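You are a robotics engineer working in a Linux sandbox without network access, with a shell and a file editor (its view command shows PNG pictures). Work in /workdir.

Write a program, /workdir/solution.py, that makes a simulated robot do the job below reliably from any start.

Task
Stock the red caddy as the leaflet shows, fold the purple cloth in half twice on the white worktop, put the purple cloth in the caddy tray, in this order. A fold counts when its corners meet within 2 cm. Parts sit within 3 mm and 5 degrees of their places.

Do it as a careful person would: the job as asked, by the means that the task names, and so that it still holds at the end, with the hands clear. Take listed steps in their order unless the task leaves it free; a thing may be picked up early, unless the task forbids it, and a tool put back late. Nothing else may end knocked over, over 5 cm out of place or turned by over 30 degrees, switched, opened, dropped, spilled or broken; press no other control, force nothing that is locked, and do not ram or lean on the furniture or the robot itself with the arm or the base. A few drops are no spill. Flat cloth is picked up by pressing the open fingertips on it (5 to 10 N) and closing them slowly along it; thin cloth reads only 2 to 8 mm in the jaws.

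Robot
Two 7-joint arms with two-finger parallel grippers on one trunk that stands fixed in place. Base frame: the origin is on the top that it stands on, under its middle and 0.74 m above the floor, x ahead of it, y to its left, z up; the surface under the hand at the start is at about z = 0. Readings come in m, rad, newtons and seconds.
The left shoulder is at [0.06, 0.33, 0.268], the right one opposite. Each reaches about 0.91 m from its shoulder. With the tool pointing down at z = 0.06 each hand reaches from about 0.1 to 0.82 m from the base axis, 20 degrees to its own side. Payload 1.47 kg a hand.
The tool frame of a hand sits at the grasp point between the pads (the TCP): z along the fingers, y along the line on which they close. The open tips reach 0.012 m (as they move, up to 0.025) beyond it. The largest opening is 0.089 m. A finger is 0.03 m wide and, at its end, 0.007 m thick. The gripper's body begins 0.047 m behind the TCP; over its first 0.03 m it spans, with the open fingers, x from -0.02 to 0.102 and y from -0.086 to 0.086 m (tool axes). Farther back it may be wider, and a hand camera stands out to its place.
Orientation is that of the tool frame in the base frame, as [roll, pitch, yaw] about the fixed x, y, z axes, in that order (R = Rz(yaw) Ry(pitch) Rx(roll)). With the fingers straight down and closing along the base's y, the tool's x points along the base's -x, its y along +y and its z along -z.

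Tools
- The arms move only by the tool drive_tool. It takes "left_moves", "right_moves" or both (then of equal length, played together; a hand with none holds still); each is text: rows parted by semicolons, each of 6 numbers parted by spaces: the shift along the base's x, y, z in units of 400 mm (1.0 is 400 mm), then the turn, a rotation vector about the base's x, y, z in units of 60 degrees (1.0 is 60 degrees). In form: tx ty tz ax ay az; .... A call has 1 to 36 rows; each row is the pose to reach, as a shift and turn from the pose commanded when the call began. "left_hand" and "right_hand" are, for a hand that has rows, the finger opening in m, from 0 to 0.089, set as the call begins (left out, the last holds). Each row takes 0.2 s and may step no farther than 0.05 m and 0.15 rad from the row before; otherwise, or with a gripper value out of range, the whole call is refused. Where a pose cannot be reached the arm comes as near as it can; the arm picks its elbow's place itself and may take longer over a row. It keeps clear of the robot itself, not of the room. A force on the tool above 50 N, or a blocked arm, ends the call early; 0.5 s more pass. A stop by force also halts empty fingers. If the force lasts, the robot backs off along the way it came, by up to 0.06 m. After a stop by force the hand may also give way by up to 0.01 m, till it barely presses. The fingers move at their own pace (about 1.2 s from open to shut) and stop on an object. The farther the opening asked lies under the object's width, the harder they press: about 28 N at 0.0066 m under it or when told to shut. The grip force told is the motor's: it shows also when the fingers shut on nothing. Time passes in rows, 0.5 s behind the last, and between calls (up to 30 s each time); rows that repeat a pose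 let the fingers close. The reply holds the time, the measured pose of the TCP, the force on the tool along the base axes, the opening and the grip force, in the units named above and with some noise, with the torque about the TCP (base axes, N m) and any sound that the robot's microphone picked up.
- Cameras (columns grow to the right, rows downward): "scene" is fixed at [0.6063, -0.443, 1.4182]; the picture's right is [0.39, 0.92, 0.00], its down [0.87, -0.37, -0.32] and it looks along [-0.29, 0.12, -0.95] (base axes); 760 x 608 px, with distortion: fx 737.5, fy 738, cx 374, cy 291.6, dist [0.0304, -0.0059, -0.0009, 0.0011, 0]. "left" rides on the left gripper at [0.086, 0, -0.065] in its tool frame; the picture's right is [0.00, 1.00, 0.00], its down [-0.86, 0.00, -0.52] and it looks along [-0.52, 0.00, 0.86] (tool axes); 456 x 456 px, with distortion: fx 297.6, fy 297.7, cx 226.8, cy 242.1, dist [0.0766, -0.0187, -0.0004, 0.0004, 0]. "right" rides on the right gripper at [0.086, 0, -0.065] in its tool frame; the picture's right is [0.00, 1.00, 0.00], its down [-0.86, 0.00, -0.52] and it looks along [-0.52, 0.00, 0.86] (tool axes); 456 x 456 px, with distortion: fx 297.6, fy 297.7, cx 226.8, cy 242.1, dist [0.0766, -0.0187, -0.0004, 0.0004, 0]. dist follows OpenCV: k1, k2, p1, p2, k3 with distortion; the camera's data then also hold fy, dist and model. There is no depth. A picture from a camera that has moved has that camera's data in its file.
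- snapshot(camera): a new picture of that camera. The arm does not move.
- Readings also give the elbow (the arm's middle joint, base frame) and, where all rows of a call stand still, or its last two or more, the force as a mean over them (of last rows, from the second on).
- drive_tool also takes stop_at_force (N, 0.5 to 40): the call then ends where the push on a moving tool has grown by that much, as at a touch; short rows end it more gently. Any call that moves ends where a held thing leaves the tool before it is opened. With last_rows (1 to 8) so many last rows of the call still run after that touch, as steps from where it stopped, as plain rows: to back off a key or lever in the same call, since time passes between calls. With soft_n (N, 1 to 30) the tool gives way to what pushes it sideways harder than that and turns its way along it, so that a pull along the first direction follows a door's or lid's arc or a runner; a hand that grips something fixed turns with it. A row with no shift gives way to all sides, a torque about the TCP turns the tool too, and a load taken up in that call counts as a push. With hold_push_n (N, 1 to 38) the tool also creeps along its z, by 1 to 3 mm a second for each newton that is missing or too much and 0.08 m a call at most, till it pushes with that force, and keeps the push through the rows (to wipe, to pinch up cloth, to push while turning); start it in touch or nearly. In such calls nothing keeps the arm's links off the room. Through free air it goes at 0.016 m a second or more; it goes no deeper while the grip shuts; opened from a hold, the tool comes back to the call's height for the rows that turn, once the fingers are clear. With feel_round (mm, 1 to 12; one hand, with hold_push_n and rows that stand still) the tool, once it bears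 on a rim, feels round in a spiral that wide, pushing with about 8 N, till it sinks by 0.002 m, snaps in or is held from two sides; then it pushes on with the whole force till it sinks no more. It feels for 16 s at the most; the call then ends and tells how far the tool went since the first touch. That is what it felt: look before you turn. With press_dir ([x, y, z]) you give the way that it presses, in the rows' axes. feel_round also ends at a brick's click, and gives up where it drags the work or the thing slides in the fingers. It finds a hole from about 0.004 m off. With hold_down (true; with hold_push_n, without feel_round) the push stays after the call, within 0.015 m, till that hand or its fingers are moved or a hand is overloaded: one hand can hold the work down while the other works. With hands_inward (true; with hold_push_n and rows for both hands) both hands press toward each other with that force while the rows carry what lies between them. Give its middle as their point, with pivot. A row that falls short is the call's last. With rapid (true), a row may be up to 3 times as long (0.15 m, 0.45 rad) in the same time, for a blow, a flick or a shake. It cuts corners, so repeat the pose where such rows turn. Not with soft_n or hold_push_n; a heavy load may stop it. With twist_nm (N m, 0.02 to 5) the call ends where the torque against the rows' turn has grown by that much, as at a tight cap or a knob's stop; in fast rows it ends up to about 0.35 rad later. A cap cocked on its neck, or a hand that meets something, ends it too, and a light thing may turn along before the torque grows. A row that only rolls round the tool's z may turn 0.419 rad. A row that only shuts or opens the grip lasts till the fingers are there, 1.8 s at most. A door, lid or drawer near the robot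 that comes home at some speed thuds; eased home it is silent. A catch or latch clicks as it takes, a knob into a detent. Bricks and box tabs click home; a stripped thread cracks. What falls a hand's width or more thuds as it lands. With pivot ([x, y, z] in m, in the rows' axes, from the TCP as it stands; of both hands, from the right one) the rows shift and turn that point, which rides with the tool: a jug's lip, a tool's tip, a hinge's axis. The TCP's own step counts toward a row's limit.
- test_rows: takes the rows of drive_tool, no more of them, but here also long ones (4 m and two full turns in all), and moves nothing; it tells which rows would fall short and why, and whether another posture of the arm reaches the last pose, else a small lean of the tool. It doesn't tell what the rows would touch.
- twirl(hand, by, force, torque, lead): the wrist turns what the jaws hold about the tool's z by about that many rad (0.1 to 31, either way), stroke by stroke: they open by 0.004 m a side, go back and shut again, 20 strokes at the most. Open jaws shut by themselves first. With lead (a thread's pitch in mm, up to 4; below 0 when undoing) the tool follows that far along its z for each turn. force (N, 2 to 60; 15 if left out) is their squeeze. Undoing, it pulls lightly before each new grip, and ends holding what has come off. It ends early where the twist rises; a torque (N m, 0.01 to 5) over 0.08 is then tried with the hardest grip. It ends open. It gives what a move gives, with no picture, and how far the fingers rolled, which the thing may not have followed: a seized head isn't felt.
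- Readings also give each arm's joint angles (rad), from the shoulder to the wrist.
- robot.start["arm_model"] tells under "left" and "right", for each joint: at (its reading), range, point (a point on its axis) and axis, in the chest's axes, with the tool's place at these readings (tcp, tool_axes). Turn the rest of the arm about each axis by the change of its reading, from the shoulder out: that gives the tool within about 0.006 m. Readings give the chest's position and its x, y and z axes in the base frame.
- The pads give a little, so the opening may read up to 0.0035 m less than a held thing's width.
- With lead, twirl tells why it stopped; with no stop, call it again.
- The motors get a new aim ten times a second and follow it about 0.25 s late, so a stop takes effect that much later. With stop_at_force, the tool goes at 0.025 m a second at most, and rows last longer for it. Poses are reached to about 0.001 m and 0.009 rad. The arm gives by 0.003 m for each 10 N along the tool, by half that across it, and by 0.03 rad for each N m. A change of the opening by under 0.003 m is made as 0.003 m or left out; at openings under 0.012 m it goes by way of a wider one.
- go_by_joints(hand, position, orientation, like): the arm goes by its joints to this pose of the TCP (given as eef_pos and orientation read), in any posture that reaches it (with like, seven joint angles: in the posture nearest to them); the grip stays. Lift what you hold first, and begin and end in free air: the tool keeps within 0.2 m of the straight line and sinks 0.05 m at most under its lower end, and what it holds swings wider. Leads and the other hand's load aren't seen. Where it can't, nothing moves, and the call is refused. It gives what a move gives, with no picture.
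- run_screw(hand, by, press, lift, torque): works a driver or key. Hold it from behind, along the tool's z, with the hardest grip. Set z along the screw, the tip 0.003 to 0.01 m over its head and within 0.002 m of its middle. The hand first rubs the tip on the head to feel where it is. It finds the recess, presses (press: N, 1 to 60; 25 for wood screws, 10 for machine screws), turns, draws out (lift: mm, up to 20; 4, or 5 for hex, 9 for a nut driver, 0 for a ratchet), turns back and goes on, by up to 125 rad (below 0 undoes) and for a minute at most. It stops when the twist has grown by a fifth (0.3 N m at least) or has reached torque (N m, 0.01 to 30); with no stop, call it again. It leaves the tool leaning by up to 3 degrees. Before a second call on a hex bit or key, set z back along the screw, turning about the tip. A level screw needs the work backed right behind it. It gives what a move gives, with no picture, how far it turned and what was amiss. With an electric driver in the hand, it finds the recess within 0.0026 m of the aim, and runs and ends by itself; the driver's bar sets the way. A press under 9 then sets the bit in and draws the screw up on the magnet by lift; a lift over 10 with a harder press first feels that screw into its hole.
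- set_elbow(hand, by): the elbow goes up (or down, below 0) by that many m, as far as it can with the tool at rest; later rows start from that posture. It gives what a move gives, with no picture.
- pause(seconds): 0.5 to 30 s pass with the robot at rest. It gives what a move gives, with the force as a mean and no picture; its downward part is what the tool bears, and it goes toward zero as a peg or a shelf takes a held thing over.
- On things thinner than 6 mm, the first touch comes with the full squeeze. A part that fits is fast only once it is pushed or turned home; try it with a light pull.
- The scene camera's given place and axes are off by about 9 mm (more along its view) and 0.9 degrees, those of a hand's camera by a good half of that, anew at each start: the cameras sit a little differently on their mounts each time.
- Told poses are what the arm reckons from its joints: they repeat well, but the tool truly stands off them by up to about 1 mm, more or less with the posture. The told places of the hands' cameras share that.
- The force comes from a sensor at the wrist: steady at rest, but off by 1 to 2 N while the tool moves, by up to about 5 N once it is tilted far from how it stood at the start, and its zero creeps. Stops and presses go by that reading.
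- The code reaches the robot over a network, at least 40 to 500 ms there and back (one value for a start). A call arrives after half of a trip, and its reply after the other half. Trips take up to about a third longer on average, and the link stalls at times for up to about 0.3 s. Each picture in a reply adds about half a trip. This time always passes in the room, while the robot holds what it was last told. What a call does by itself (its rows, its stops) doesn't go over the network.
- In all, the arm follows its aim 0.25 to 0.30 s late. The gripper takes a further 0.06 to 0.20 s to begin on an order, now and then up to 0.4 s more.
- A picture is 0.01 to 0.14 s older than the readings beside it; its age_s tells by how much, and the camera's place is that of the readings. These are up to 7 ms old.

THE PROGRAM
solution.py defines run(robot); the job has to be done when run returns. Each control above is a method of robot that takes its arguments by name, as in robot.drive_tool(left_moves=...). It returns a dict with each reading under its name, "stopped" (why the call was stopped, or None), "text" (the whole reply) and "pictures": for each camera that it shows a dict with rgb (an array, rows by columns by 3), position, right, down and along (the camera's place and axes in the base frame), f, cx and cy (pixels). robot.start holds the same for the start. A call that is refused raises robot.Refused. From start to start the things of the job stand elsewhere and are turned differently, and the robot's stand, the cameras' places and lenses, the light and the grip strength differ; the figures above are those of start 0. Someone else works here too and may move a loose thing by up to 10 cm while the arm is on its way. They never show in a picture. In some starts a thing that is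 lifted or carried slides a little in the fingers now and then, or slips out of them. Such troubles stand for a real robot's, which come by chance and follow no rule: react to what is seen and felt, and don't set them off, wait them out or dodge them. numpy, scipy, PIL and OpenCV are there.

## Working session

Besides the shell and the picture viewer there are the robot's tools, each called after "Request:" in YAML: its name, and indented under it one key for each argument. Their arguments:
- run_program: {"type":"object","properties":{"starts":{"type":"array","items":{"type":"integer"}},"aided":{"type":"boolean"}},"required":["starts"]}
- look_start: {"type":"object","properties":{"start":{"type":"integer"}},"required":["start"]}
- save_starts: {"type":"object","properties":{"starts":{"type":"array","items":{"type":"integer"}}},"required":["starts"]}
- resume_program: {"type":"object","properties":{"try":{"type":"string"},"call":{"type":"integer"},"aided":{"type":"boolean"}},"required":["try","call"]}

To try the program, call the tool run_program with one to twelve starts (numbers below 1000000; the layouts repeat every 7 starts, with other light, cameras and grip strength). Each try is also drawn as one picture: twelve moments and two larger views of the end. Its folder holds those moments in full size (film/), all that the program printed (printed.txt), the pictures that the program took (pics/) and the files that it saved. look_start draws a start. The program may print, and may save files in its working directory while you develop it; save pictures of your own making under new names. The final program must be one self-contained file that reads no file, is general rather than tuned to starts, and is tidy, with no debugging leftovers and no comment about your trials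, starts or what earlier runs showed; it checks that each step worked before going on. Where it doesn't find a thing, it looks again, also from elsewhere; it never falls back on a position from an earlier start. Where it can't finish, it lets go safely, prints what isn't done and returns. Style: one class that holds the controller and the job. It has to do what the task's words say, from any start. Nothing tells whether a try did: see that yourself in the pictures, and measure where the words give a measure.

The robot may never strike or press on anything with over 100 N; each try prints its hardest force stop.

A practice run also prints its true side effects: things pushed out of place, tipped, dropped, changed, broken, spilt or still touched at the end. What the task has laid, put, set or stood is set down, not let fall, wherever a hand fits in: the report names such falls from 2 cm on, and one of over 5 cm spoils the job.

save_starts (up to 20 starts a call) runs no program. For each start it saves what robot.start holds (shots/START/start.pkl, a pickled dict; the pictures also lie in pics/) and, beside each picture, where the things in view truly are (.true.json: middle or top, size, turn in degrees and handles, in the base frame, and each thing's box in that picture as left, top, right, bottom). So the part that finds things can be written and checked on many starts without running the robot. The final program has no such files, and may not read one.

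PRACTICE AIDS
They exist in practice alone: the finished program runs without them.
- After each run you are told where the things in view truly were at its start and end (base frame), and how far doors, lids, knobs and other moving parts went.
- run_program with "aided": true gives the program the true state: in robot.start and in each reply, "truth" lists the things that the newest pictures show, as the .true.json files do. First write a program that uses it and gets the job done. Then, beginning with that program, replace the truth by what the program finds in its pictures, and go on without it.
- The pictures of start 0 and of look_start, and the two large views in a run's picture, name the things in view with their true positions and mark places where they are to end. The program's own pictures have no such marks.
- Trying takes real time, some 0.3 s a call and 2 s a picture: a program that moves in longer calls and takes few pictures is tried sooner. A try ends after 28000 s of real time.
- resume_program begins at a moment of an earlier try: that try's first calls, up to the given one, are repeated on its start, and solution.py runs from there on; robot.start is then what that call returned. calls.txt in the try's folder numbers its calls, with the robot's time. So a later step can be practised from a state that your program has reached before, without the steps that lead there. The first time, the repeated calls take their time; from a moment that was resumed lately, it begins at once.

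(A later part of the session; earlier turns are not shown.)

View /workdir/runs/089_start144/film.png

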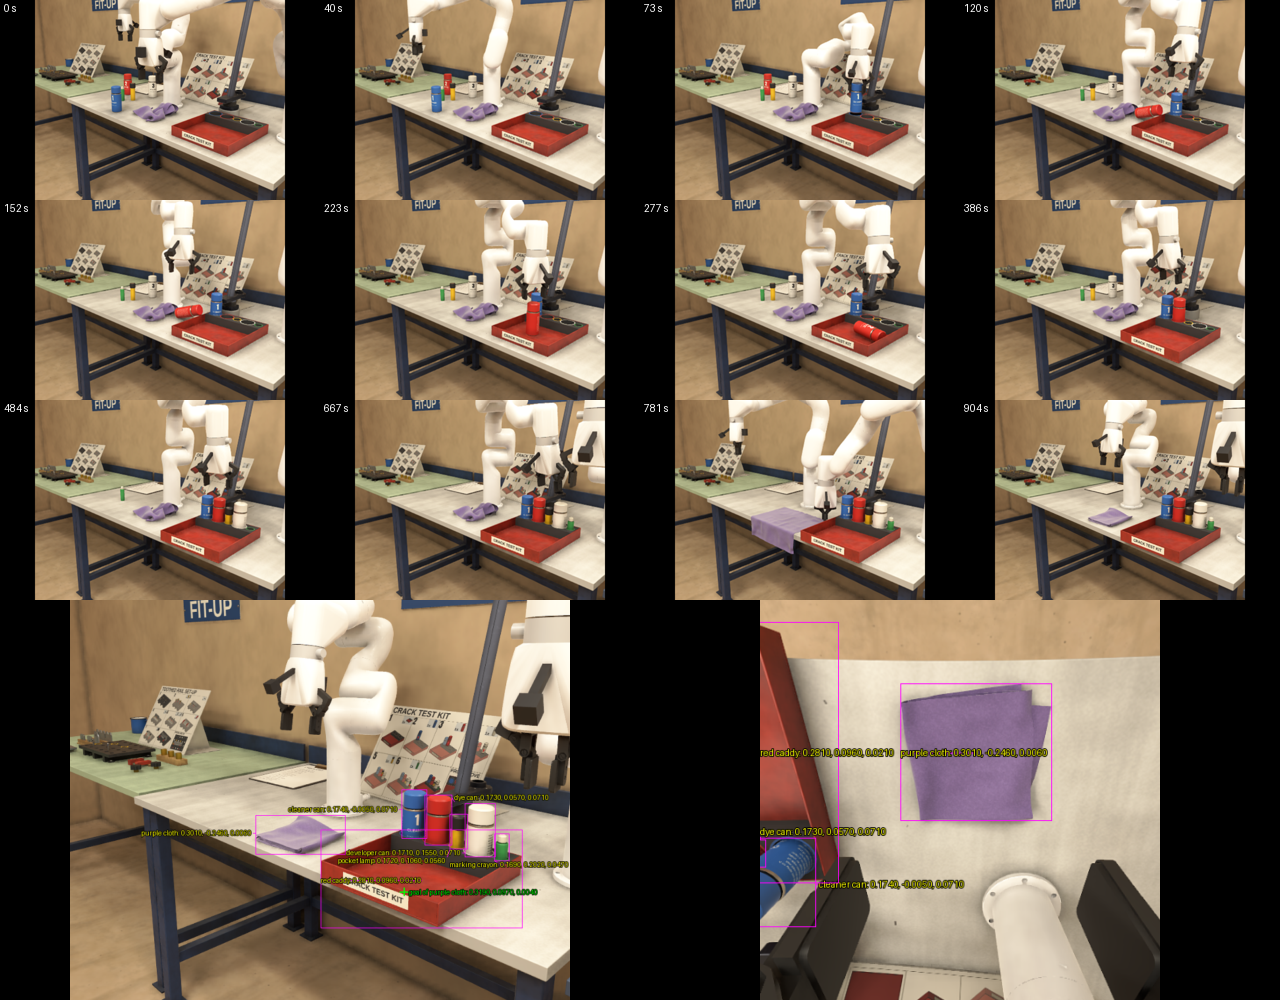

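```bash
cd /workdir; wc -l src/*.py; cat src/00_head.py; cat src/20_motion.py
```

```text
  213 src/00_head.py
  375 src/10_vision.py
  105 src/15_cloth_vision.py
  158 src/20_motion.py
  494 src/30_stock.py
  389 src/40_cloth.py
   22 src/90_run.py
 1756 total
"""Stocks the caddy, folds the cloth in half twice and lays it in the caddy's tray."""
from types import SimpleNamespace

import cv2
import numpy as np
from scipy import ndimage
from scipy.optimize import least_squares
from scipy.sparse import coo_matrix, csgraph
from scipy.spatial.distance import cdist
from scipy.spatial.transform import Rotation

HANDS = ("left", "right")
OTHER = {"left": "right", "right": "left"}
UP = np.array([0.0, 0.0, 1.0])

# The kit in the leaflet's order. `profile` is a part's outline as (radius, height) from foot to top, `lines`
# the circles that show on it, `paint` its colours as (colour, from, to), `grip` its width in the jaws, `depth`
# how far under its top it is taken, `seat` its socket's place along the caddy's row, `ring` that socket's rim.
CAN = dict(profile=[(0.024, 0.0), (0.026, 0.0018), (0.026, 0.098), (0.025, 0.102), (0.025, 0.130), (0.021, 0.134)],
           lines=[(0.026, 0.0958), (0.026, 0.0995), (0.025, 0.102)], grip=0.052, depth=0.024, ring=0.029)
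PARTS = [
    SimpleNamespace(name="cleaner can", paint=[("blue", 0.0, 0.094), ("blue", 0.1, 0.13)], seat=-0.0985, **CAN),
    SimpleNamespace(name="dye can", paint=[("red", 0.0, 0.094), ("red", 0.1, 0.13)], seat=-0.0375, **CAN),
    SimpleNamespace(name="developer can", paint=[("white", 0.0, 0.094), ("white", 0.1, 0.13)], seat=0.0615, **CAN),
    SimpleNamespace(name="lamp", paint=[("yellow", 0.0, 0.068), ("black", 0.076, 0.104)], seat=0.012,
                    profile=[(0.0138, 0.0), (0.0138, 0.077), (0.017, 0.077), (0.017, 0.101), (0.014, 0.104)],
                    lines=[(0.017, 0.077)], grip=0.034, depth=0.009, ring=0.017),
    SimpleNamespace(name="crayon", paint=[("green", 0.0, 0.068), ("white", 0.072, 0.086)], seat=0.1095,
                    profile=[(0.012, 0.0), (0.012, 0.0675), (0.009, 0.071), (0.008, 0.071), (0.008, 0.082), (0.004, 0.086)],
                    lines=[(0.008, 0.071)], grip=0.024, depth=0.005, ring=0.015),
]
HUES = {"red": (-22, 16, 0.35), "yellow": (28, 64, 0.45), "green": (85, 170, 0.25),
        "blue": (190, 236, 0.3), "purple": (243, 305, 0.16)}    # from hue, to hue, least saturation
RIM_Z = 0.0415          # the sockets' rims, above the worktop
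FLOOR_Z = 0.004         # the floor of the sockets and of the tray
CLOTH = 0.31            # the cloth's side
CORNER = 0.345          # no more than this share of a small disc round a corner is cloth
HEAP_Z = 0.062          # the crumpled cloth is no higher than this
TRAY = (0.039, 0.257, -0.130, 0.130)    # the tray in the caddy's own axes, from the middle of the row
# Upright posts (x, y, radius, top) that the hand keeps off: the mast's bracket, and what stands taller.
BRACKET = (0.045, 0.0, 0.03, 0.104)
TALL = [(-0.005, 0.0, 0.03, 1.0), (0.06, 0.33, 0.055, 1.0), (0.06, -0.33, 0.055, 1.0)] + [
    (-0.14, y, 0.06, 0.3) for y in np.arange(-0.45, 0.0, 0.05)]
WORKTOP = ((-0.15, -0.885), (0.407, 0.405))     # the part of the robot's worktop that the hands get at
JAWS_OPEN = 0.089
PUSH = 6.5              # how hard the fingertips press on cloth
LAY = ((0.18, 0.33), (0.185, 0.28), (0.25, 0.21), (0.33, 0.12), (0.41, 0.045), (0.475, 0.008))
DRAW_ON = ((0.22, 0.025), (0.17, 0.095), (0.17, 0.02))
TRAIL = {"left": ((-0.11, 0.44), (-0.2, 0.3), (-0.3, 0.012)), "right": ((-0.1, 0.45), (-0.25, 0.32), (-0.58, 0.012))}
LANDING = ((0.382, -0.36, 0.16, 30, 0), (0.382, -0.33, 0.12, 32, 0), (0.38, -0.28, 0.075, 35, 0),
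           (0.375, -0.24, 0.042, 35, 1), (0.371, -0.21, 0.024, 35, 2.3), (0.366, -0.175, 0.012, 35, 4))
SLOWLY = (0.0415, 0.038, 0.033, 0.027, 0.02, 0.012)
GIVE = 0.0003           # how far the arm gives along the tool, for each newton
CAMERA_AT = np.array([0.086, 0.0, -0.065])                                       # in the tool frame
CAMERA_AXES = np.array([[0, 1, 0], [-0.8556, 0, -0.5177], [-0.5177, 0, 0.8556]])  # right, down, along


class Trouble(Exception):
    """A step did not work out."""


# ---------------------------------------------------------------- geometry

def unit(v):
    v = np.asarray(v, float)
    return v / np.maximum(np.linalg.norm(v, axis=-1, keepdims=True), 1e-12)


def heading(degrees):
    return np.array([np.cos(np.radians(degrees)), np.sin(np.radians(degrees)), 0.0])


def bearing(v):
    return float(np.degrees(np.arctan2(v[1], v[0])))


def wrap(degrees):
    return (degrees + 180.0) % 360.0 - 180.0


def yaw_of(axes):
    """The way that the tool's camera side faces, whatever its lean."""
    return bearing(np.cross(axes[:, 1], -UP))


def at_height(p, z):
    return np.array([p[0], p[1], z], float)


def turn(vector):
    return Rotation.from_rotvec(vector).as_matrix()


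def turn_between(axes, target):
    return Rotation.from_matrix(target @ axes.T).as_rotvec()


def tool(yaw, lean=0.0, toward=None):
    """Fingers down with the camera's side toward `yaw`, the wrist leaning toward `toward` (degrees)."""
    upright = np.column_stack([heading(yaw), heading(yaw - 90.0), -UP])
    return turn(np.radians(lean) * heading((yaw if toward is None else toward) + 90.0)) @ upright


def aimed(eye, target, side):
    """The tool pose that has its camera at `eye`, looking at `target`, the picture's top toward `side`."""
    along = unit(np.asarray(target, float) - eye)
    right = unit(np.cross(along, heading(side)))
    axes = Rotation.from_matrix(np.column_stack([right, np.cross(along, right), along]) @ CAMERA_AXES).as_matrix()
    return eye - axes @ CAMERA_AT, axes


def tip_reach(opening):
    """How far the fingertips stand beyond the grasp point."""
    return 0.025 - 0.013 * (opening / JAWS_OPEN) ** 2.3


def tipped(point, axes, opening=0.0):
    """The tool pose that has the fingertips' lowest edge at a point."""
    return point - axes @ (0.015 * np.clip(-axes[2, 0] / 0.1, -1, 1), 0.0, tip_reach(opening)), axes


def hand_boxes(opening):
    """The hand as boxes (low corner, high corner) in the tool frame; the first six are the fingers."""
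    half, tip = opening / 2, tip_reach(opening)
    finger = [((-0.016, half, tip - 0.02), (0.016, half + 0.009, tip)),
              ((-0.016, half, tip - 0.044), (0.016, half + 0.014, tip - 0.02)),
              ((-0.018, half, -0.06), (0.018, half + 0.04, tip - 0.044))]
    other = [((a[0], -b[1], a[2]), (b[0], -a[1], b[2])) for a, b in finger]
    body = [((-0.025, -0.052, -0.17), (0.036, 0.052, -0.047)),
            ((-0.06, -0.03, -0.12), (-0.025, 0.03, -0.085)),
            ((0.036, -0.02, -0.12), (0.112, 0.02, -0.062))]
    return np.array(finger + other + body)


def hand_points(opening):
    """Points spread through the hand, in the tool frame."""
    points = []
    for low, high in hand_boxes(opening):
        ticks = [np.linspace(a, b, int((b - a) / step) + 2) for a, b, step in zip(low, high, (0.006, 0.006, 0.015))]
        points.append(np.stack(np.meshgrid(*ticks), -1).reshape(-1, 3))
    return np.vstack(points)


def clearance(points, posts):
    """The least distance, up to 2 cm, from the points to upright posts (x, y, radius, top)."""
    posts = np.reshape(posts, (-1, 4))
    gaps = [0.02]
    for top in np.unique(posts[:, 3]):
        low, some = points[points[:, 2] < top + 0.02], posts[posts[:, 3] == top]
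        gaps.append(np.maximum(cdist(low[:, :2], some[:, :2]) - some[:, 2], low[:, 2:] - top).min(initial=0.02))
    return min(gaps)


def nearness(distance, within):
    """1 at no distance, falling smoothly to 0 at `within`."""
    return np.clip(1 - distance / within, 0.0, None) ** 2


def cheapest_way(grid, cost, start, goal):
    """A smooth line over a grid of places, from start to goal, along which the cost sums up least."""
    places, index = grid.reshape(-1, 3), np.arange(cost.size).reshape(cost.shape)
    pairs = [(index[1:], index[:-1]), (index[:, 1:], index[:, :-1]),
             (index[1:, 1:], index[:-1, :-1]), (index[1:, :-1], index[:-1, 1:])]
    one, other = (np.concatenate([pair[k].ravel() for pair in pairs]) for k in (0, 1))
    weights = np.linalg.norm(places[one] - places[other], axis=1) * (cost.flat[one] + cost.flat[other])
    first, last = (np.linalg.norm((places - end)[:, :2], axis=1).argmin() for end in (start, goal))
    toward = csgraph.dijkstra(coo_matrix((weights, (one, other)), (cost.size, cost.size)), False, last, True)[1]
    cells = [first]
    while cells[-1] != last:
        cells.append(toward[cells[-1]])
    return np.vstack([start, ndimage.gaussian_filter1d(places[cells], 2, axis=0, mode="nearest")[2:-2], goal])


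def height_of(part):
    return part.profile[-1][1]


def radius_at(part, height):
    radii, heights = np.transpose(part.profile)
    return np.interp(height, heights, radii, left=0.0, right=0.0)


def above_rim(part):
    """What shows of a seated part, as a part of its own that stands on the rim."""
    cut = RIM_Z - FLOOR_Z
    return SimpleNamespace(
        profile=[(radius_at(part, cut), 0.0)] + [(radius, z - cut) for radius, z in part.profile if z > cut],
        lines=[(radius, z - cut) for radius, z in part.lines],
        paint=[(colour, max(low - cut, 0.0), high - cut) for colour, low, high in part.paint])


def posts_of(part, foot, axis=UP):
    """Upright posts that together cover a part."""
    if axis[2] > 0.98:
        return [(foot[0], foot[1], radius, foot[2] + top) for radius, top in part.profile[1:]]
    middles = foot + np.outer(np.linspace(0.1, 0.9, 6) * height_of(part), axis)
    return [(x, y, part.grip * 0.6, z + part.grip / 2) for x, y, z in middles]


def part_points(part, foot, axis):
    """Points round a part's foot and top."""
    first = unit(np.cross(axis, UP if abs(axis[2]) < 0.7 else heading(0)))
    angles = np.radians(np.arange(0, 360, 30))[:, None]
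    circle = part.grip / 2 * (np.cos(angles) * first + np.sin(angles) * np.cross(axis, first))
    return np.vstack([foot + share * height_of(part) * axis + circle for share in (0.0, 0.5, 1.0)])


def on_caddy(caddy, across, along, z):
    """A point given in the caddy's own axes; `caddy` is (x, y, yaw) of the middle of its row."""
    return at_height(caddy, z) + np.multiply.outer(across, heading(caddy[2])) \
        + np.multiply.outer(along, heading(caddy[2] + 90.0))


class Job:
    """Drives the two arms through the whole job."""

    def __init__(self, robot):
        self.robot = robot
        self.state = robot.start
        self.arms = robot.start["arm_model"]
        self.chest = np.array(robot.start["chest position"], float)
        self.aim = {hand: self.pose(hand) for hand in HANDS}
        self.mount = {hand: np.zeros(6) for hand in HANDS}
        self.caddy = None
        self.white = {hand: np.full(3, 200.0) for hand in HANDS}
        self.loose = {}
        self.held = None
        self.tried = []
        self.heap = []
        self.stocked = []

    # ------------------------------------------------------------ the arms

    def pose(self, hand):
        return (np.array(self.state[hand + "_eef_pos"], float),
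                Rotation.from_euler("xyz", self.state[hand + "_orientation"]).as_matrix())

    def opening(self, hand):
        return self.state[hand + "_width"]

    def base(self, hand):
        return at_height(self.chest + self.arms[hand]["point"][0], 0.0)

    def around(self, hand, degrees, radius, z):
        return at_height(self.base(hand) + radius * heading(degrees), z)

    def chain(self, hand, angles):
        """The tool's pose and every joint's point and axis at these joint angles."""
        arm = self.arms[hand]
        axes, shift, points, lines = np.eye(3), np.zeros(3), [], []
        for point, axis, change in zip(arm["point"], unit(arm["axis"]), np.subtract(angles, arm["at"])):
            points.append(axes @ (self.chest + point) + shift)
            lines.append(axes @ axis)
            step = turn(lines[-1] * change)
            axes, shift = step @ axes, step @ (shift - points[-1]) + points[-1]
        return (axes @ (self.chest + arm["tcp"]) + shift, axes @ np.transpose(arm["tool_axes"]),
                np.array(points), np.array(lines))

    def posture(self, hand, position, axes):
        """Joint angles with the elbow up for a tool pose, and how far they miss it."""
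        limits = np.array(self.arms[hand]["range"])
        sign = np.sign(self.arms[hand]["axis"][0][2])
        way = bearing(position - 0.247 * axes[:, 2] - self.base(hand))
        roll = wrap(way - yaw_of(axes))
        angles = np.array([np.radians(way) * sign, -0.3, 0.0, 2.0, 0.0, 1.4, np.radians(roll) * sign])
        for _ in range(60):
            now, now_axes, points, lines = self.chain(hand, angles)
            miss = np.r_[position - now, 0.3 * turn_between(now_axes, axes), -0.3 * angles[2]]
            if np.linalg.norm(miss) < 3e-4:
                break
            slope = np.vstack([np.cross(lines, now - points).T, 0.3 * lines.T, 0.3 * np.eye(7)[2]])
            step = np.linalg.solve(slope.T @ slope + 1e-4 * np.eye(7), slope.T @ miss)
            angles = np.clip(angles + step * min(1.0, 0.5 / np.abs(step).max()), limits[:, 0], limits[:, 1])
        return angles, float(np.linalg.norm(miss))

    def rows_text(self, hand, poses):
        start, start_axes = self.aim[hand]
        rows, before = [], np.zeros(3)
        for position, axes in poses:
            vector = turn_between(start_axes, axes)
            before = min(vector, vector - 2 * np.pi * unit(vector), key=lambda v: np.linalg.norm(v - before))
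            rows.append(" ".join(f"{v:.5f}" for v in np.r_[(position - start) / 0.4, before / np.radians(60)]))
        return "; ".join(rows)

    def reaches(self, hand, *poses):
        reply = self.robot.test_rows(**{hand + "_moves": self.rows_text(hand, poses)})
        return "short" not in reply["text"]

    def drive(self, ways, step=0.045, jaws=None, rest=0, **options):
        """Takes each hand through its poses, together; returns why the motion was stopped, if it was."""
        rows = {hand: [self.aim[hand]] for hand in ways}
        for goals in zip(*ways.values()):
            legs = {}
            for hand, (position, axes) in zip(ways, goals):
                start, start_axes = rows[hand][-1]
                legs[hand] = (start, position - start, start_axes, turn_between(start_axes, axes))
            count = max(1, *(int(np.ceil(max(np.linalg.norm(shift) / step, np.linalg.norm(vector) / 0.14)))
                             for _, shift, _, vector in legs.values()))
            for hand, (start, shift, start_axes, vector) in legs.items():
                rows[hand] += [(start + shift * s, turn(vector * s) @ start_axes)
                               for s in np.arange(1, count + 1) / count]
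        rows = {hand: poses[1:] + poses[-1:] * rest for hand, poses in rows.items()}
        for first in range(0, len(next(iter(rows.values()))), 36):
            call = {hand + "_moves": self.rows_text(hand, poses[first:first + 36]) for hand, poses in rows.items()}
            call.update({hand + "_hand": float(width) for hand, width in (jaws or {}).items()})
            self.state = self.robot.drive_tool(**call, **options)
            astray = "out of reach" in self.state["text"] or self.state["stopped"]
            for hand, poses in rows.items():
                self.aim[hand] = poses[first:first + 36][-1]
                if astray or "hold_push_n" in options or not self.arrived(hand, self.aim[hand][0], 0.008):
                    position, axes = self.pose(hand)
                    give = 0.0 if astray else GIVE * self.state[hand + "_ft_force"][2]
                    self.aim[hand] = position - UP * give, axes
            if astray:
                break
        return self.state["stopped"]

    def move(self, hand, *poses, jaws=None, **options):
        return self.drive({hand: poses}, jaws=None if jaws is None else {hand: jaws}, **options)

    def shift(self, hand, by, **options):
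        return self.move(hand, (self.aim[hand][0] + by, self.aim[hand][1]), **options)

    def set_jaws(self, hand, width):
        return self.move(hand, self.aim[hand], jaws=width)

    def arrived(self, hand, position, within=0.004):
        return np.linalg.norm(self.pose(hand)[0] - position) < within

    def swing(self, hand, position, axes):
        """Goes by the joints, through free air, into the elbow-up posture for this pose."""
        like = self.posture(hand, position, axes)[0]
        try:
            self.state = self.robot.go_by_joints(
                hand=hand, position=position.tolist(), like=like.tolist(),
                orientation=Rotation.from_matrix(axes).as_euler("xyz").tolist())
        except self.robot.Refused:
            return False
        there = not self.state["stopped"] and self.arrived(hand, position)
        self.aim[hand] = (position, axes) if there else self.pose(hand)
        return there

    def along(self, hand, line, axes, step):
        """Even poses along a line, seen from above, that come to `axes` without winding up the wrist."""
        start, start_axes = self.aim[hand]
        rolls = [wrap(yaw_of(a) - bearing(p - self.base(hand))) for p, a in ((start, start_axes), (line[-1], axes))]
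        leans = [turn_between(tool(0), turn(-np.radians(yaw_of(a)) * UP) @ a) for a in (start_axes, axes)]
        covered = np.r_[0.0, np.cumsum(np.linalg.norm(np.diff(line[:, :2], axis=0), axis=1) + 1e-6)]
        count = int(max(covered[-1] / step, abs(rolls[1] - rolls[0]) / 7, np.linalg.norm(leans[1] - leans[0]) / 0.12))
        poses = []
        for s in np.arange(1, count + 1) / (count + 1):
            position = np.array([np.interp(s * covered[-1], covered, line[:, 0]),
                                 np.interp(s * covered[-1], covered, line[:, 1]), np.interp(s, (0, 1), line[[0, -1], 2])])
            yaw = bearing(position - self.base(hand)) + np.interp(s, (0, 1), rolls)
            poses.append((position, turn(np.radians(yaw) * UP) @ turn(leans[0] + s * (leans[1] - leans[0])) @ tool(0)))
        return poses + [(line[-1], axes)]

    def park(self, hand):
        """Turns an arm straight out to its own side, where it is least in the other's way."""
        way = 90.0 if hand == "left" else -90.0
        return self.swing(hand, self.around(hand, way, 0.52, 0.32), tool(way))

    def look(self, hand):
        """A new picture from a hand's camera, with the camera's corrected place."""
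        picture = self.robot.snapshot(camera=hand)["pictures"][hand]
        return view_of(picture, self.mount[hand], self.opening(hand), self.white[hand])

    def look_from(self, hand, eye, target, side):
        """A view from this place, or None if the arm can't get its camera there."""
        return self.look(hand) if self.swing(hand, *aimed(np.array(eye, float), target, side)) else None
```

```bash
cd /workdir; cat src/40_cloth.py; cat src/90_run.py
```

```text
    # ------------------------------------------------------------ holding the cloth

    def fingers_at(self, hand, point, yaw, opening=0.0):
        """The pose with the fingertips at a point: upright, but leaning out where the arm's own column is near."""
        out = at_height(point, 0.0) - self.base(hand)
        lean = np.interp(np.linalg.norm(out) + 0.2 * point[2], (0.12, 0.2, 0.204), (23, 7, 0))
        return tipped(np.array(point, float), tool(yaw, lean, bearing(out)), opening)

    def fingertips(self, hand):
        position, axes = self.pose(hand)
        return position + axes[:, 2] * tip_reach(self.opening(hand))

    def raised(self, hand, by):
        return self.fingertips(hand) + UP * by, yaw_of(self.aim[hand][1])

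    def span(self):
        return np.linalg.norm(self.fingertips("left") - self.fingertips("right"))

    def holds(self, hand):
        return 0.0007 < self.opening(hand) < 0.02

    def wait_aside(self, hand):
        """Takes an empty hand up and out of the other's way."""
        way = 10.0 if hand == "left" else -55.0
        position = self.around(hand, way, 0.42, 0.3)
        if not self.arrived(hand, position):
            self.shift(hand, UP * max(0.16 - self.aim[hand][0][2], 0.0))
            self.swing(hand, position, tool(way))

    def fits(self, hand, position, axes):
        """Whether the arm reaches a pose, with room for the hand and with the wrist free to turn outward."""
        roll = wrap(yaw_of(axes) - bearing(position - self.base(hand))) * (1 if hand == "left" else -1)
        posts = self.obstacles() + TALL
        if hand == "left" and np.linalg.norm((position - self.base("right"))[:2]) < 0.19:
            return False
        if hand == "right" and self.holds("left"):
            other, other_axes = self.pose("left")
            posts += [(*(other + ahead * other_axes[:, 0])[:2], radius, 1.0) for ahead, radius in ((0, 0.075), (0.09, 0.04))]
        return (-85 < roll < 165 and self.posture(hand, position, axes)[1] < 0.004
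                and clearance(hand_points(0.04) @ axes.T + position, posts) > 0.003)

    def hover(self, hand, position, axes, jaws):
        """Brings an empty hand to a pose, from above."""
        start, start_axes = self.aim[hand]
        if np.linalg.norm(position - start) > 0.12 or np.linalg.norm(turn_between(start_axes, axes)) > 0.8:
            self.shift(hand, UP * max(0.13 - start[2], 0.0))
            high = at_height(position, max(position[2], 0.13))
            away = unit(at_height(high - self.pose(OTHER[hand])[0], 0.0))
            asides = (0.0 * UP, 0.05 * away, 0.05 * UP + 0.09 * unit(away + unit(at_height(start - high, 0.0))))
            if not any(self.swing(hand, high + aside, axes) for aside in asides):
                raise Trouble(f"the {hand} hand can't get over the cloth")
        above = at_height(position, max(position[2], self.aim[hand][0][2])), axes
        if self.move(hand, above, above, (position, axes), jaws=jaws, step=0.035, rest=1) \
                or not self.arrived(hand, position, 0.006):
            raise Trouble(f"the {hand} hand can't get down to the cloth")

    def press(self, hand, point, yaw, opening, push, rows):
        """Presses the fingertips on the cloth."""
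        self.hover(hand, *self.fingers_at(hand, at_height(point, 0.014), yaw, opening), opening)
        self.shift(hand, -UP * 0.026, step=0.005, stop_at_force=4)
        self.shift(hand, np.zeros(3), rest=rows, hold_push_n=push)

    def pinch(self, grips, openings=(0.04,)):
        """Presses the open fingertips on the cloth at (point, yaw) and closes them along it, through these openings.

        Returns whether every hand caught it.
        """
        for hand, (point, yaw) in grips.items():
            self.press(hand, point, yaw, openings[0], PUSH, 3)
        for width in (*openings[1:], 0.0):
            self.drive({hand: [self.aim[hand]] for hand in grips}, jaws=dict.fromkeys(grips, width),
                       rest=0 if width else 5, hold_push_n=PUSH)
        return all(self.holds(hand) for hand in grips)

    def through(self, hand, places):
        """Tool poses through places (fingertips, yaw), with others between them so that the wrist doesn't wind up."""
        poses = []
        for (start, start_yaw), (end, yaw) in zip([self.raised(hand, 0.0)] + places, places):
            before, after = (bearing(np.subtract(point, self.base(hand))) for point in (start, end))
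            turned = wrap(yaw - after) - wrap(start_yaw - before) + wrap(after - before)
            poses += [self.fingers_at(hand, np.add(start, end) / 2, start_yaw + turned / 2),
                      self.fingers_at(hand, end, yaw)]
        return poses

    def tow(self, poses, step, rest):
        """Takes the hands that hold the cloth through poses, together."""
        if self.drive(poses, step=step, rest=rest) or not all(self.holds(hand) for hand in poses):
            raise Trouble("the cloth slipped out of a hand")
        if not all(self.arrived(hand, way[-1][0], 0.01) for hand, way in poses.items()):
            raise Trouble("the hands could not carry the cloth all the way")

    def carry(self, ways, step=0.02, rest=1):
        """Takes the fingertips that hold the cloth through places (point, yaw)."""
        self.tow({hand: self.through(hand, places) for hand, places in ways.items()}, step, rest)

    def carry_between(self, middles, span, **options):
        """Carries the cloth between both hands, which face outward and keep `span` apart along y."""
        half = heading(90) * span / 2
        self.carry({"left": [(middle + half, 90) for middle in middles],
                    "right": [(middle - half, -90) for middle in middles]}, **options)

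    def release(self, hands, opening=0.04):
        """Opens the fingers and draws them back."""
        self.drive({hand: [self.aim[hand]] for hand in hands}, jaws=dict.fromkeys(hands, opening))
        self.drive({hand: [(self.aim[hand][0] - 0.08 * self.aim[hand][1][:, 2], self.aim[hand][1])] for hand in hands},
                   step=0.02)

    # ------------------------------------------------------------ spreading the cloth

    def view_cloth(self, expected=-0.24):
        """The cloth from above, through the right hand's camera, from as many places along y as it takes."""
        views = []
        others = (-0.44, -0.65) if self.holds("left") else (-0.44, -0.24, -0.05, 0.1, -0.65)
        for y in (expected, *(y for y in others if y != expected)):
            self.shift("right", UP * max(0.13 - self.aim["right"][0][2], 0.0), jaws=JAWS_OPEN)
            if self.swing("right", np.array([0.3, y, 0.27]), tool(0, -8)):
                views.append(self.look("right"))
                plan = cloth_plan(views)
                if plan is not None and np.mean(plan.hidden) < 0.03:
                    return plan
        return cloth_plan(views) if views else None

    def way_in(self, hand, point, yaw):
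        """A yaw near this one, or else its opposite, that lets the hand pinch upright at a point; or None."""
        ways = yaw + np.array([0, -10, 10, -20, 20, 180]) if point[0] < WORKTOP[1][0] - 0.02 else ()
        return next((way for way in ways if self.fits(hand, *tipped(point, tool(way)))), None)

    def best_tip(self, plan, hand, toward, weight=2.0):
        """Of the tips that a hand gets at, one that is like a corner and far toward a bearing; or None."""
        def cost(tip):
            return (np.interp(tip.shares[1], (0.1, 0.21, 0.29, 0.5), (0.2, 0, 0, 0.8)) - weight * tip.at @ heading(toward)
                    + sum(0.3 * nearness(np.linalg.norm(tip.at - at), 0.03) for at in self.tried))

        for tip in sorted(tips_of(plan) if plan else [], key=cost):
            if (hand == "right" or tip.at[1] < -0.075) \
                    and self.way_in(hand, tip.at - 0.03 * tip.out, bearing(tip.out)) is not None:
                return tip
        return None

    def take_tip(self, hand, seen):
        """Looks at a tip from straight above and pinches it."""
        if seen is None:
            raise Trouble(f"the {hand} hand gets at no tip of the cloth")
        self.tried.append(seen.at)
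        for side in bearing(seen.out) + np.array([0, 45, -45, 90, -90, 135, -135, 180]):
            over = at_height(seen.at + 0.015 * heading(side), 0.16) - tool(side) @ CAMERA_AT, tool(side)
            if self.fits(hand, *over):
                self.hover(hand, *over, 0.06)
                break
        plan = cloth_plan([self.look(hand)])
        tips = [tip for tip in (tips_of(plan) if plan else []) if np.linalg.norm(tip.at - seen.at) < 0.035]
        if not tips:
            raise Trouble("the cloth is not where it was")
        tip = min(tips, key=lambda tip: tip.shares.sum() + 3 * np.linalg.norm(tip.at - seen.at))
        for depth in (0.009, 0.014, 0.02):
            point, yaw, opening = bite_of(plan, tip, depth)
            way = self.way_in(hand, point, yaw)
            if way is not None:
                if self.pinch({hand: (point, way)}, [opening]):
                    return
                self.release([hand], opening)
        raise Trouble("the cloth could not be pinched")

    def take_flank(self, plan):
        """Pinches the cloth with the right hand a little short of the end opposite the left hand, and to one side."""
        held = at_height(self.fingertips("left"), 0.0)
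        end = plan.outline[np.linalg.norm(plan.outline - held, axis=1).argmax()]
        flanks = plan.outline[np.abs(np.linalg.norm(plan.outline - end, axis=1) - 0.075) < 0.001]
        for at in sorted(flanks, key=lambda at: -abs(np.cross(at - held, unit(end - held))[2])):
            out = outward(plan, at)
            way = self.way_in("right", at - 0.012 * out, bearing(out))
            if way is not None and self.pinch({"right": (at - 0.012 * out, way)}):
                return
        raise Trouble("the cloth's side could not be pinched")

    def lay_alone(self, hand):
        """Lets the cloth hang from one hand and lays it along the worktop, so that its lowest corner trails."""
        point, yaw = self.raised(hand, max(0.2 - self.fingertips(hand)[2], 0.0))
        middle = np.array([0.3, -0.2, max(point[2], 0.25)])
        self.tow({hand: [tipped(point, self.aim[hand][1]), self.fingers_at(hand, middle, yaw)]}, 0.03, 0)
        roll = np.clip(wrap(yaw - bearing(middle - self.base(hand))), -60, 60)
        way = [(np.array([0.325, y, z]), bearing((0.325, y, 0.0) - self.base(hand)) + roll) for y, z in TRAIL[hand]]
        self.carry({hand: way[:1]}, 0.03, rest=6)
        self.carry({hand: way[1:]}, 0.02)
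        self.release([hand])

    def stretch(self):
        """Lifts the cloth in both hands and draws them apart till it is taut; returns their distance."""
        def tension():
            return (self.state["right_ft_force"][1] - self.state["left_ft_force"][1]) / 2

        span = np.clip(0.255, self.span() - 0.05, self.span() - 0.005)
        self.carry({hand: [self.raised(hand, 0.05)] for hand in HANDS}, rest=0)
        self.carry_between([(0.3, -0.1 - span / 2, 0.34)], span, step=0.025, rest=5)
        slack = tension()
        while span < 0.425 and tension() < slack + 0.7:
            span += 0.006
            self.carry_between([(0.3, -0.1 - span / 2, 0.34)], span, rest=2)
        return span - 0.008

    def lay_out(self, span):
        """Lays the cloth down toward the worktop's edge and a little over it, if it proves to hang by a whole side."""
        y = -0.083 - span / 2
        way = [(x, y, z) for x, z in LAY]
        self.carry_between([(0.3, y, 0.33), way[0]], span, step=0.03, rest=6)
        self.carry_between(way[1:4], span, step=0.018)
        laid = plan_grid((LAY[2][0] - 0.055, y - 0.13), (LAY[2][0] - 0.01, y + 0.12), 0.005, 0.002)
        if purple_share([self.look(hand) for hand in HANDS], laid) < 0.95:
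            return False
        self.carry_between(way[4:], span, rest=2)
        self.release(HANDS)
        return True

    def draw_over_edge(self, span, y, *ends):
        """Lowers the hanging cloth before the worktop and draws it back over the edge, which smooths it."""
        high = (0.435, max(y, -0.135 - span / 2), self.fingertips("left")[2])
        self.carry_between([high, (0.435, y, 0.097)], span, rest=2)
        self.carry_between([(x, y, z) for x, z in ((0.39, 0.057), (0.33, 0.022), *ends)], span, step=0.012, rest=2)

    def take_second(self):
        """Pinches the cloth beside the left hand with the right one; returns whether it got a corner within a side."""
        plan = self.view_cloth()
        if plan is None:
            raise Trouble("the cloth was not found")
        tip = self.best_tip(plan, "right", -20)
        if tip is not None and tip.shares[1] < CORNER and np.linalg.norm((tip.at - self.fingertips("left"))[:2]) < 0.33:
            self.take_tip("right", tip)
            return True
        self.take_flank(plan)
        return False

    def spread(self, plan, stage):
        """Takes the cloth a step nearer to lying flat; returns the stage that it should have reached by that.

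        A heap that shows no corner is trailed out long. Held at one end and off its diagonal, the cloth lies down
        with a neighbouring corner standing out alone. Held by neighbouring corners, it lies down flat.
        """
        tip = self.best_tip(plan, "left", 60)
        corner = tip is not None and tip.shares[1] < CORNER and stage in ("found", "laid", "rough", "drawn")
        if not corner and (tip is None or tip.at[1] - plan.outline[:, 1].min() < 0.27 or stage == "strip"):
            self.take_tip("right", self.best_tip(plan, "right", 90, 8.0))
            self.lay_alone("right")
            return "heap"
        self.wait_aside("right")
        self.take_tip("left", tip)
        self.carry({"left": [self.raised("left", 0.03), ((0.35, -0.12, 0.05), 10)]}, 0.015)
        pair, span = self.take_second(), self.stretch()
        if stage == "found" and pair and 0.25 < span < 0.305 and self.lay_out(span):
            return "laid"
        if not pair or span > 0.305:
            self.draw_over_edge(span, -0.135 - span / 2, (0.17, 0.005))
            self.release(["right"])
            self.take_tip("right", self.best_tip(self.view_cloth(), "right", 20, 6.0))
            span = self.stretch()
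        self.draw_over_edge(span, -0.15 - max(span, 0.28) / 2, *DRAW_ON)
        self.release(HANDS)
        return "drawn" if 0.255 < span < 0.305 else "rough"

    # ------------------------------------------------------------ folding the cloth

    def flatten(self, corners):
        """Presses the curl out of the spread cloth's two near corners."""
        for hand, corner, inward in (("right", corners[0], 45), ("left", corners[1], -45)):
            self.press(hand, corner + 0.016 * heading(inward), 0 if hand == "right" else 45, 0.0, 8, 10)
            self.release([hand], 0.0)
            self.wait_aside(hand)

    def lift_by_midline(self, left, right, turns, openings):
        """Pinches the cloth at both ends of a line, the hands in these turns, and lifts it till its halves hang together."""
        way = unit(left - right)
        grips = {"left": (left - 0.013 * way, bearing(way)), "right": (right + 0.013 * way, bearing(-way))}
        for hands in turns:
            if not self.pinch({hand: grips[hand] for hand in hands}, openings):
                self.release(HANDS)
                raise Trouble("the cloth's edge could not be pinched")
        self.carry({hand: [self.raised(hand, 0.166)] for hand in HANDS}, 0.018, rest=2)
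        return self.span()

    def fold_first(self, hem, beyond, extra):
        """Lifts the spread cloth by its middle and draws it back onto the worktop over the edge.

        The middle is measured from a hem's left and right corner toward places beyond them on the cloth's sides.
        """
        half = np.linalg.norm(hem[0] - hem[1]) / 2 + extra
        span = self.lift_by_midline(*(hem + half * unit(beyond - hem)), [["right"], ["left"]], [0.04])
        self.draw_over_edge(span, -0.235, (0.25, 0.005))
        self.release(HANDS)

    def fold_second(self, corners):
        """Lifts the strip by its middle and lays it down toward the caddy.

        Both hands close at once and slowly, so that both layers rise into one ridge. The left hand, which has the
        open edges, leans and runs ahead, so that it draws their corners even.
        """
        self.wait_aside("right")
        span = self.lift_by_midline(corners[2:].mean(0), corners[:2].mean(0), [HANDS], SLOWLY)
        poses = {hand: [] for hand in HANDS}
        for x, y, z, lean, ahead in LANDING:
            point = np.array([x, y, z])
            poses["left"].append(tipped(point, tool(0, lean, 90)))
            poses["right"].append(self.fingers_at("right", point - span * heading(ahead), 180))
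        self.tow({hand: way[:1] for hand, way in poses.items()}, 0.02, 4)
        self.tow({hand: way[1:] for hand, way in poses.items()}, 0.012, 2)
        self.release(HANDS, 0.022)

    def stow(self, corners):
        """Draws the folded cloth by its crease over the caddy's wall into the tray."""
        way = unit(corners[1] + corners[2] - corners[0] - corners[3])
        point = corners[1:3].mean(0) - 0.005 * way
        if not self.pinch({"right": (point, bearing(way) - 90)}):
            raise Trouble("the folded cloth could not be pinched")
        self.carry({"right": [(on_caddy(self.caddy, *place), self.caddy[2] + yaw) for place, yaw in (
            ((0.165, -0.17, 0.087), 10), ((0.145, -0.11, 0.092), 10), ((0.145, -0.04, 0.057), 0),
            ((0.148, 0.03, 0.027), 0), ((0.148, 0.085, 0.011), 0))]}, step=0.012, rest=2)
        self.release(["right"], 0.035)

    def in_tray(self, corners):
        across_row, along_row, _ = np.transpose((corners - at_height(self.caddy, 0.0)) @ tool(self.caddy[2]))
        return np.all((across_row > TRAY[0]) & (across_row < TRAY[1]) & (np.abs(along_row) < TRAY[3]))

    def put_down(self):
        """After a mishap: lays what the hands still hold of the cloth on the worktop."""
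        for _ in range(3):
            self.drive({hand: [self.aim[hand]] for hand in HANDS}, rest=3)
            holding = [hand for hand in HANDS if self.holds(hand)]
            try:
                if len(holding) == 2:
                    span = self.span()
                    self.carry({hand: [self.raised(hand, max(0.15 - self.fingertips(hand)[2], 0.0))] for hand in HANDS})
                    self.carry_between([(0.3, -0.14 - span / 2, 0.2), (0.21, -0.14 - span / 2, 0.02)], span)
                    return self.release(HANDS)
                for hand in HANDS:
                    if hand not in holding:
                        self.release([hand], JAWS_OPEN)
                        self.wait_aside(hand)
                return self.lay_alone(*holding) if holding else None
            except Trouble as trouble:
                print(f"Trying again: {trouble}")
        self.drive({hand: [(at_height(self.aim[hand][0], 0.1), self.aim[hand][1])] for hand in holding}, step=0.02)
        self.release(holding)

    def next_step(self, plan, stage):
        """Takes the step that the cloth's shape calls for; returns the stage that it should have reached by that."""
        if stage in ("square", "stowed"):
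            corners = oblong(plan, (0.151, 0.168), (0.151, 0.168), 0.0075 if stage == "square" else 0.012)
            if corners is not None and self.in_tray(corners):
                return "done"
            if corners is not None:
                self.stow(corners)
                return "stowed"
        elif stage == "strip":
            corners = oblong(plan, (0.145, 0.168), (0.3, 0.325))
            if corners is not None:
                self.fold_second(corners)
                return "square"
        elif stage == "drawn":
            corners = oblong(far_part(plan), (0.165, 0.2), (0.288, 0.325), 0.012)
            if corners is not None and plan.outline[:, 0].max() < WORKTOP[1][0] - 0.003:
                corners = at_outline(far_part(plan), corners)
                self.fold_first(corners[[2, 3]], corners[[1, 0]], 0.0)
                return "strip"
        elif stage in ("found", "laid"):
            corners = oblong(plan, (0.19, 0.25), (0.3, 0.325))
            if corners is not None:
                self.flatten(corners)
                self.fold_first(corners[[1, 0]], corners[[2, 3]], 0.002)
                return "strip"
        return self.spread(plan, stage)

    def fold_and_stow(self, stage="found"):
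        """Looks at the cloth before every step, till it lies folded in the tray."""
        failed, self.tried = False, []
        for _ in range(60):
            self.wait_aside("left")
            plan = self.view_cloth({"stowed": 0.1, "drawn": -0.3, "rough": -0.3}.get(stage, -0.24))
            if plan is None:
                raise Trouble("the cloth was not found")
            try:
                stage, failed, self.tried = self.next_step(plan, stage), False, []
            except Trouble as trouble:
                print(f"Trying again: {trouble}")
                if failed or any(self.holds(hand) for hand in HANDS):
                    stage = "heap"
                failed = True
                self.put_down()
            if stage == "done":
                return
        raise Trouble("the cloth could not be folded and laid in the tray")

    # ------------------------------------------------------------ the job

    def prepare(self):
        for hand, other in zip(HANDS, HANDS[::-1]):
            self.park(other)
            self.calibrate(hand)

    def run(self):
        steps = [(self.prepare, "find the caddy"), (self.stock, "stock the caddy"),
                 (self.fold_and_stow, "fold the cloth twice and put it in the tray")]
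        for done, (step, _) in enumerate(steps):
            try:
                step()
            except (Trouble, self.robot.Refused) as trouble:
                print(f"Giving up: {trouble}. Not done: {'; '.join(words for _, words in steps[done:])}.")
                return
        print("Done: the caddy is stocked, and the folded cloth lies in its tray.")


def run(robot):
    Job(robot).run()
```

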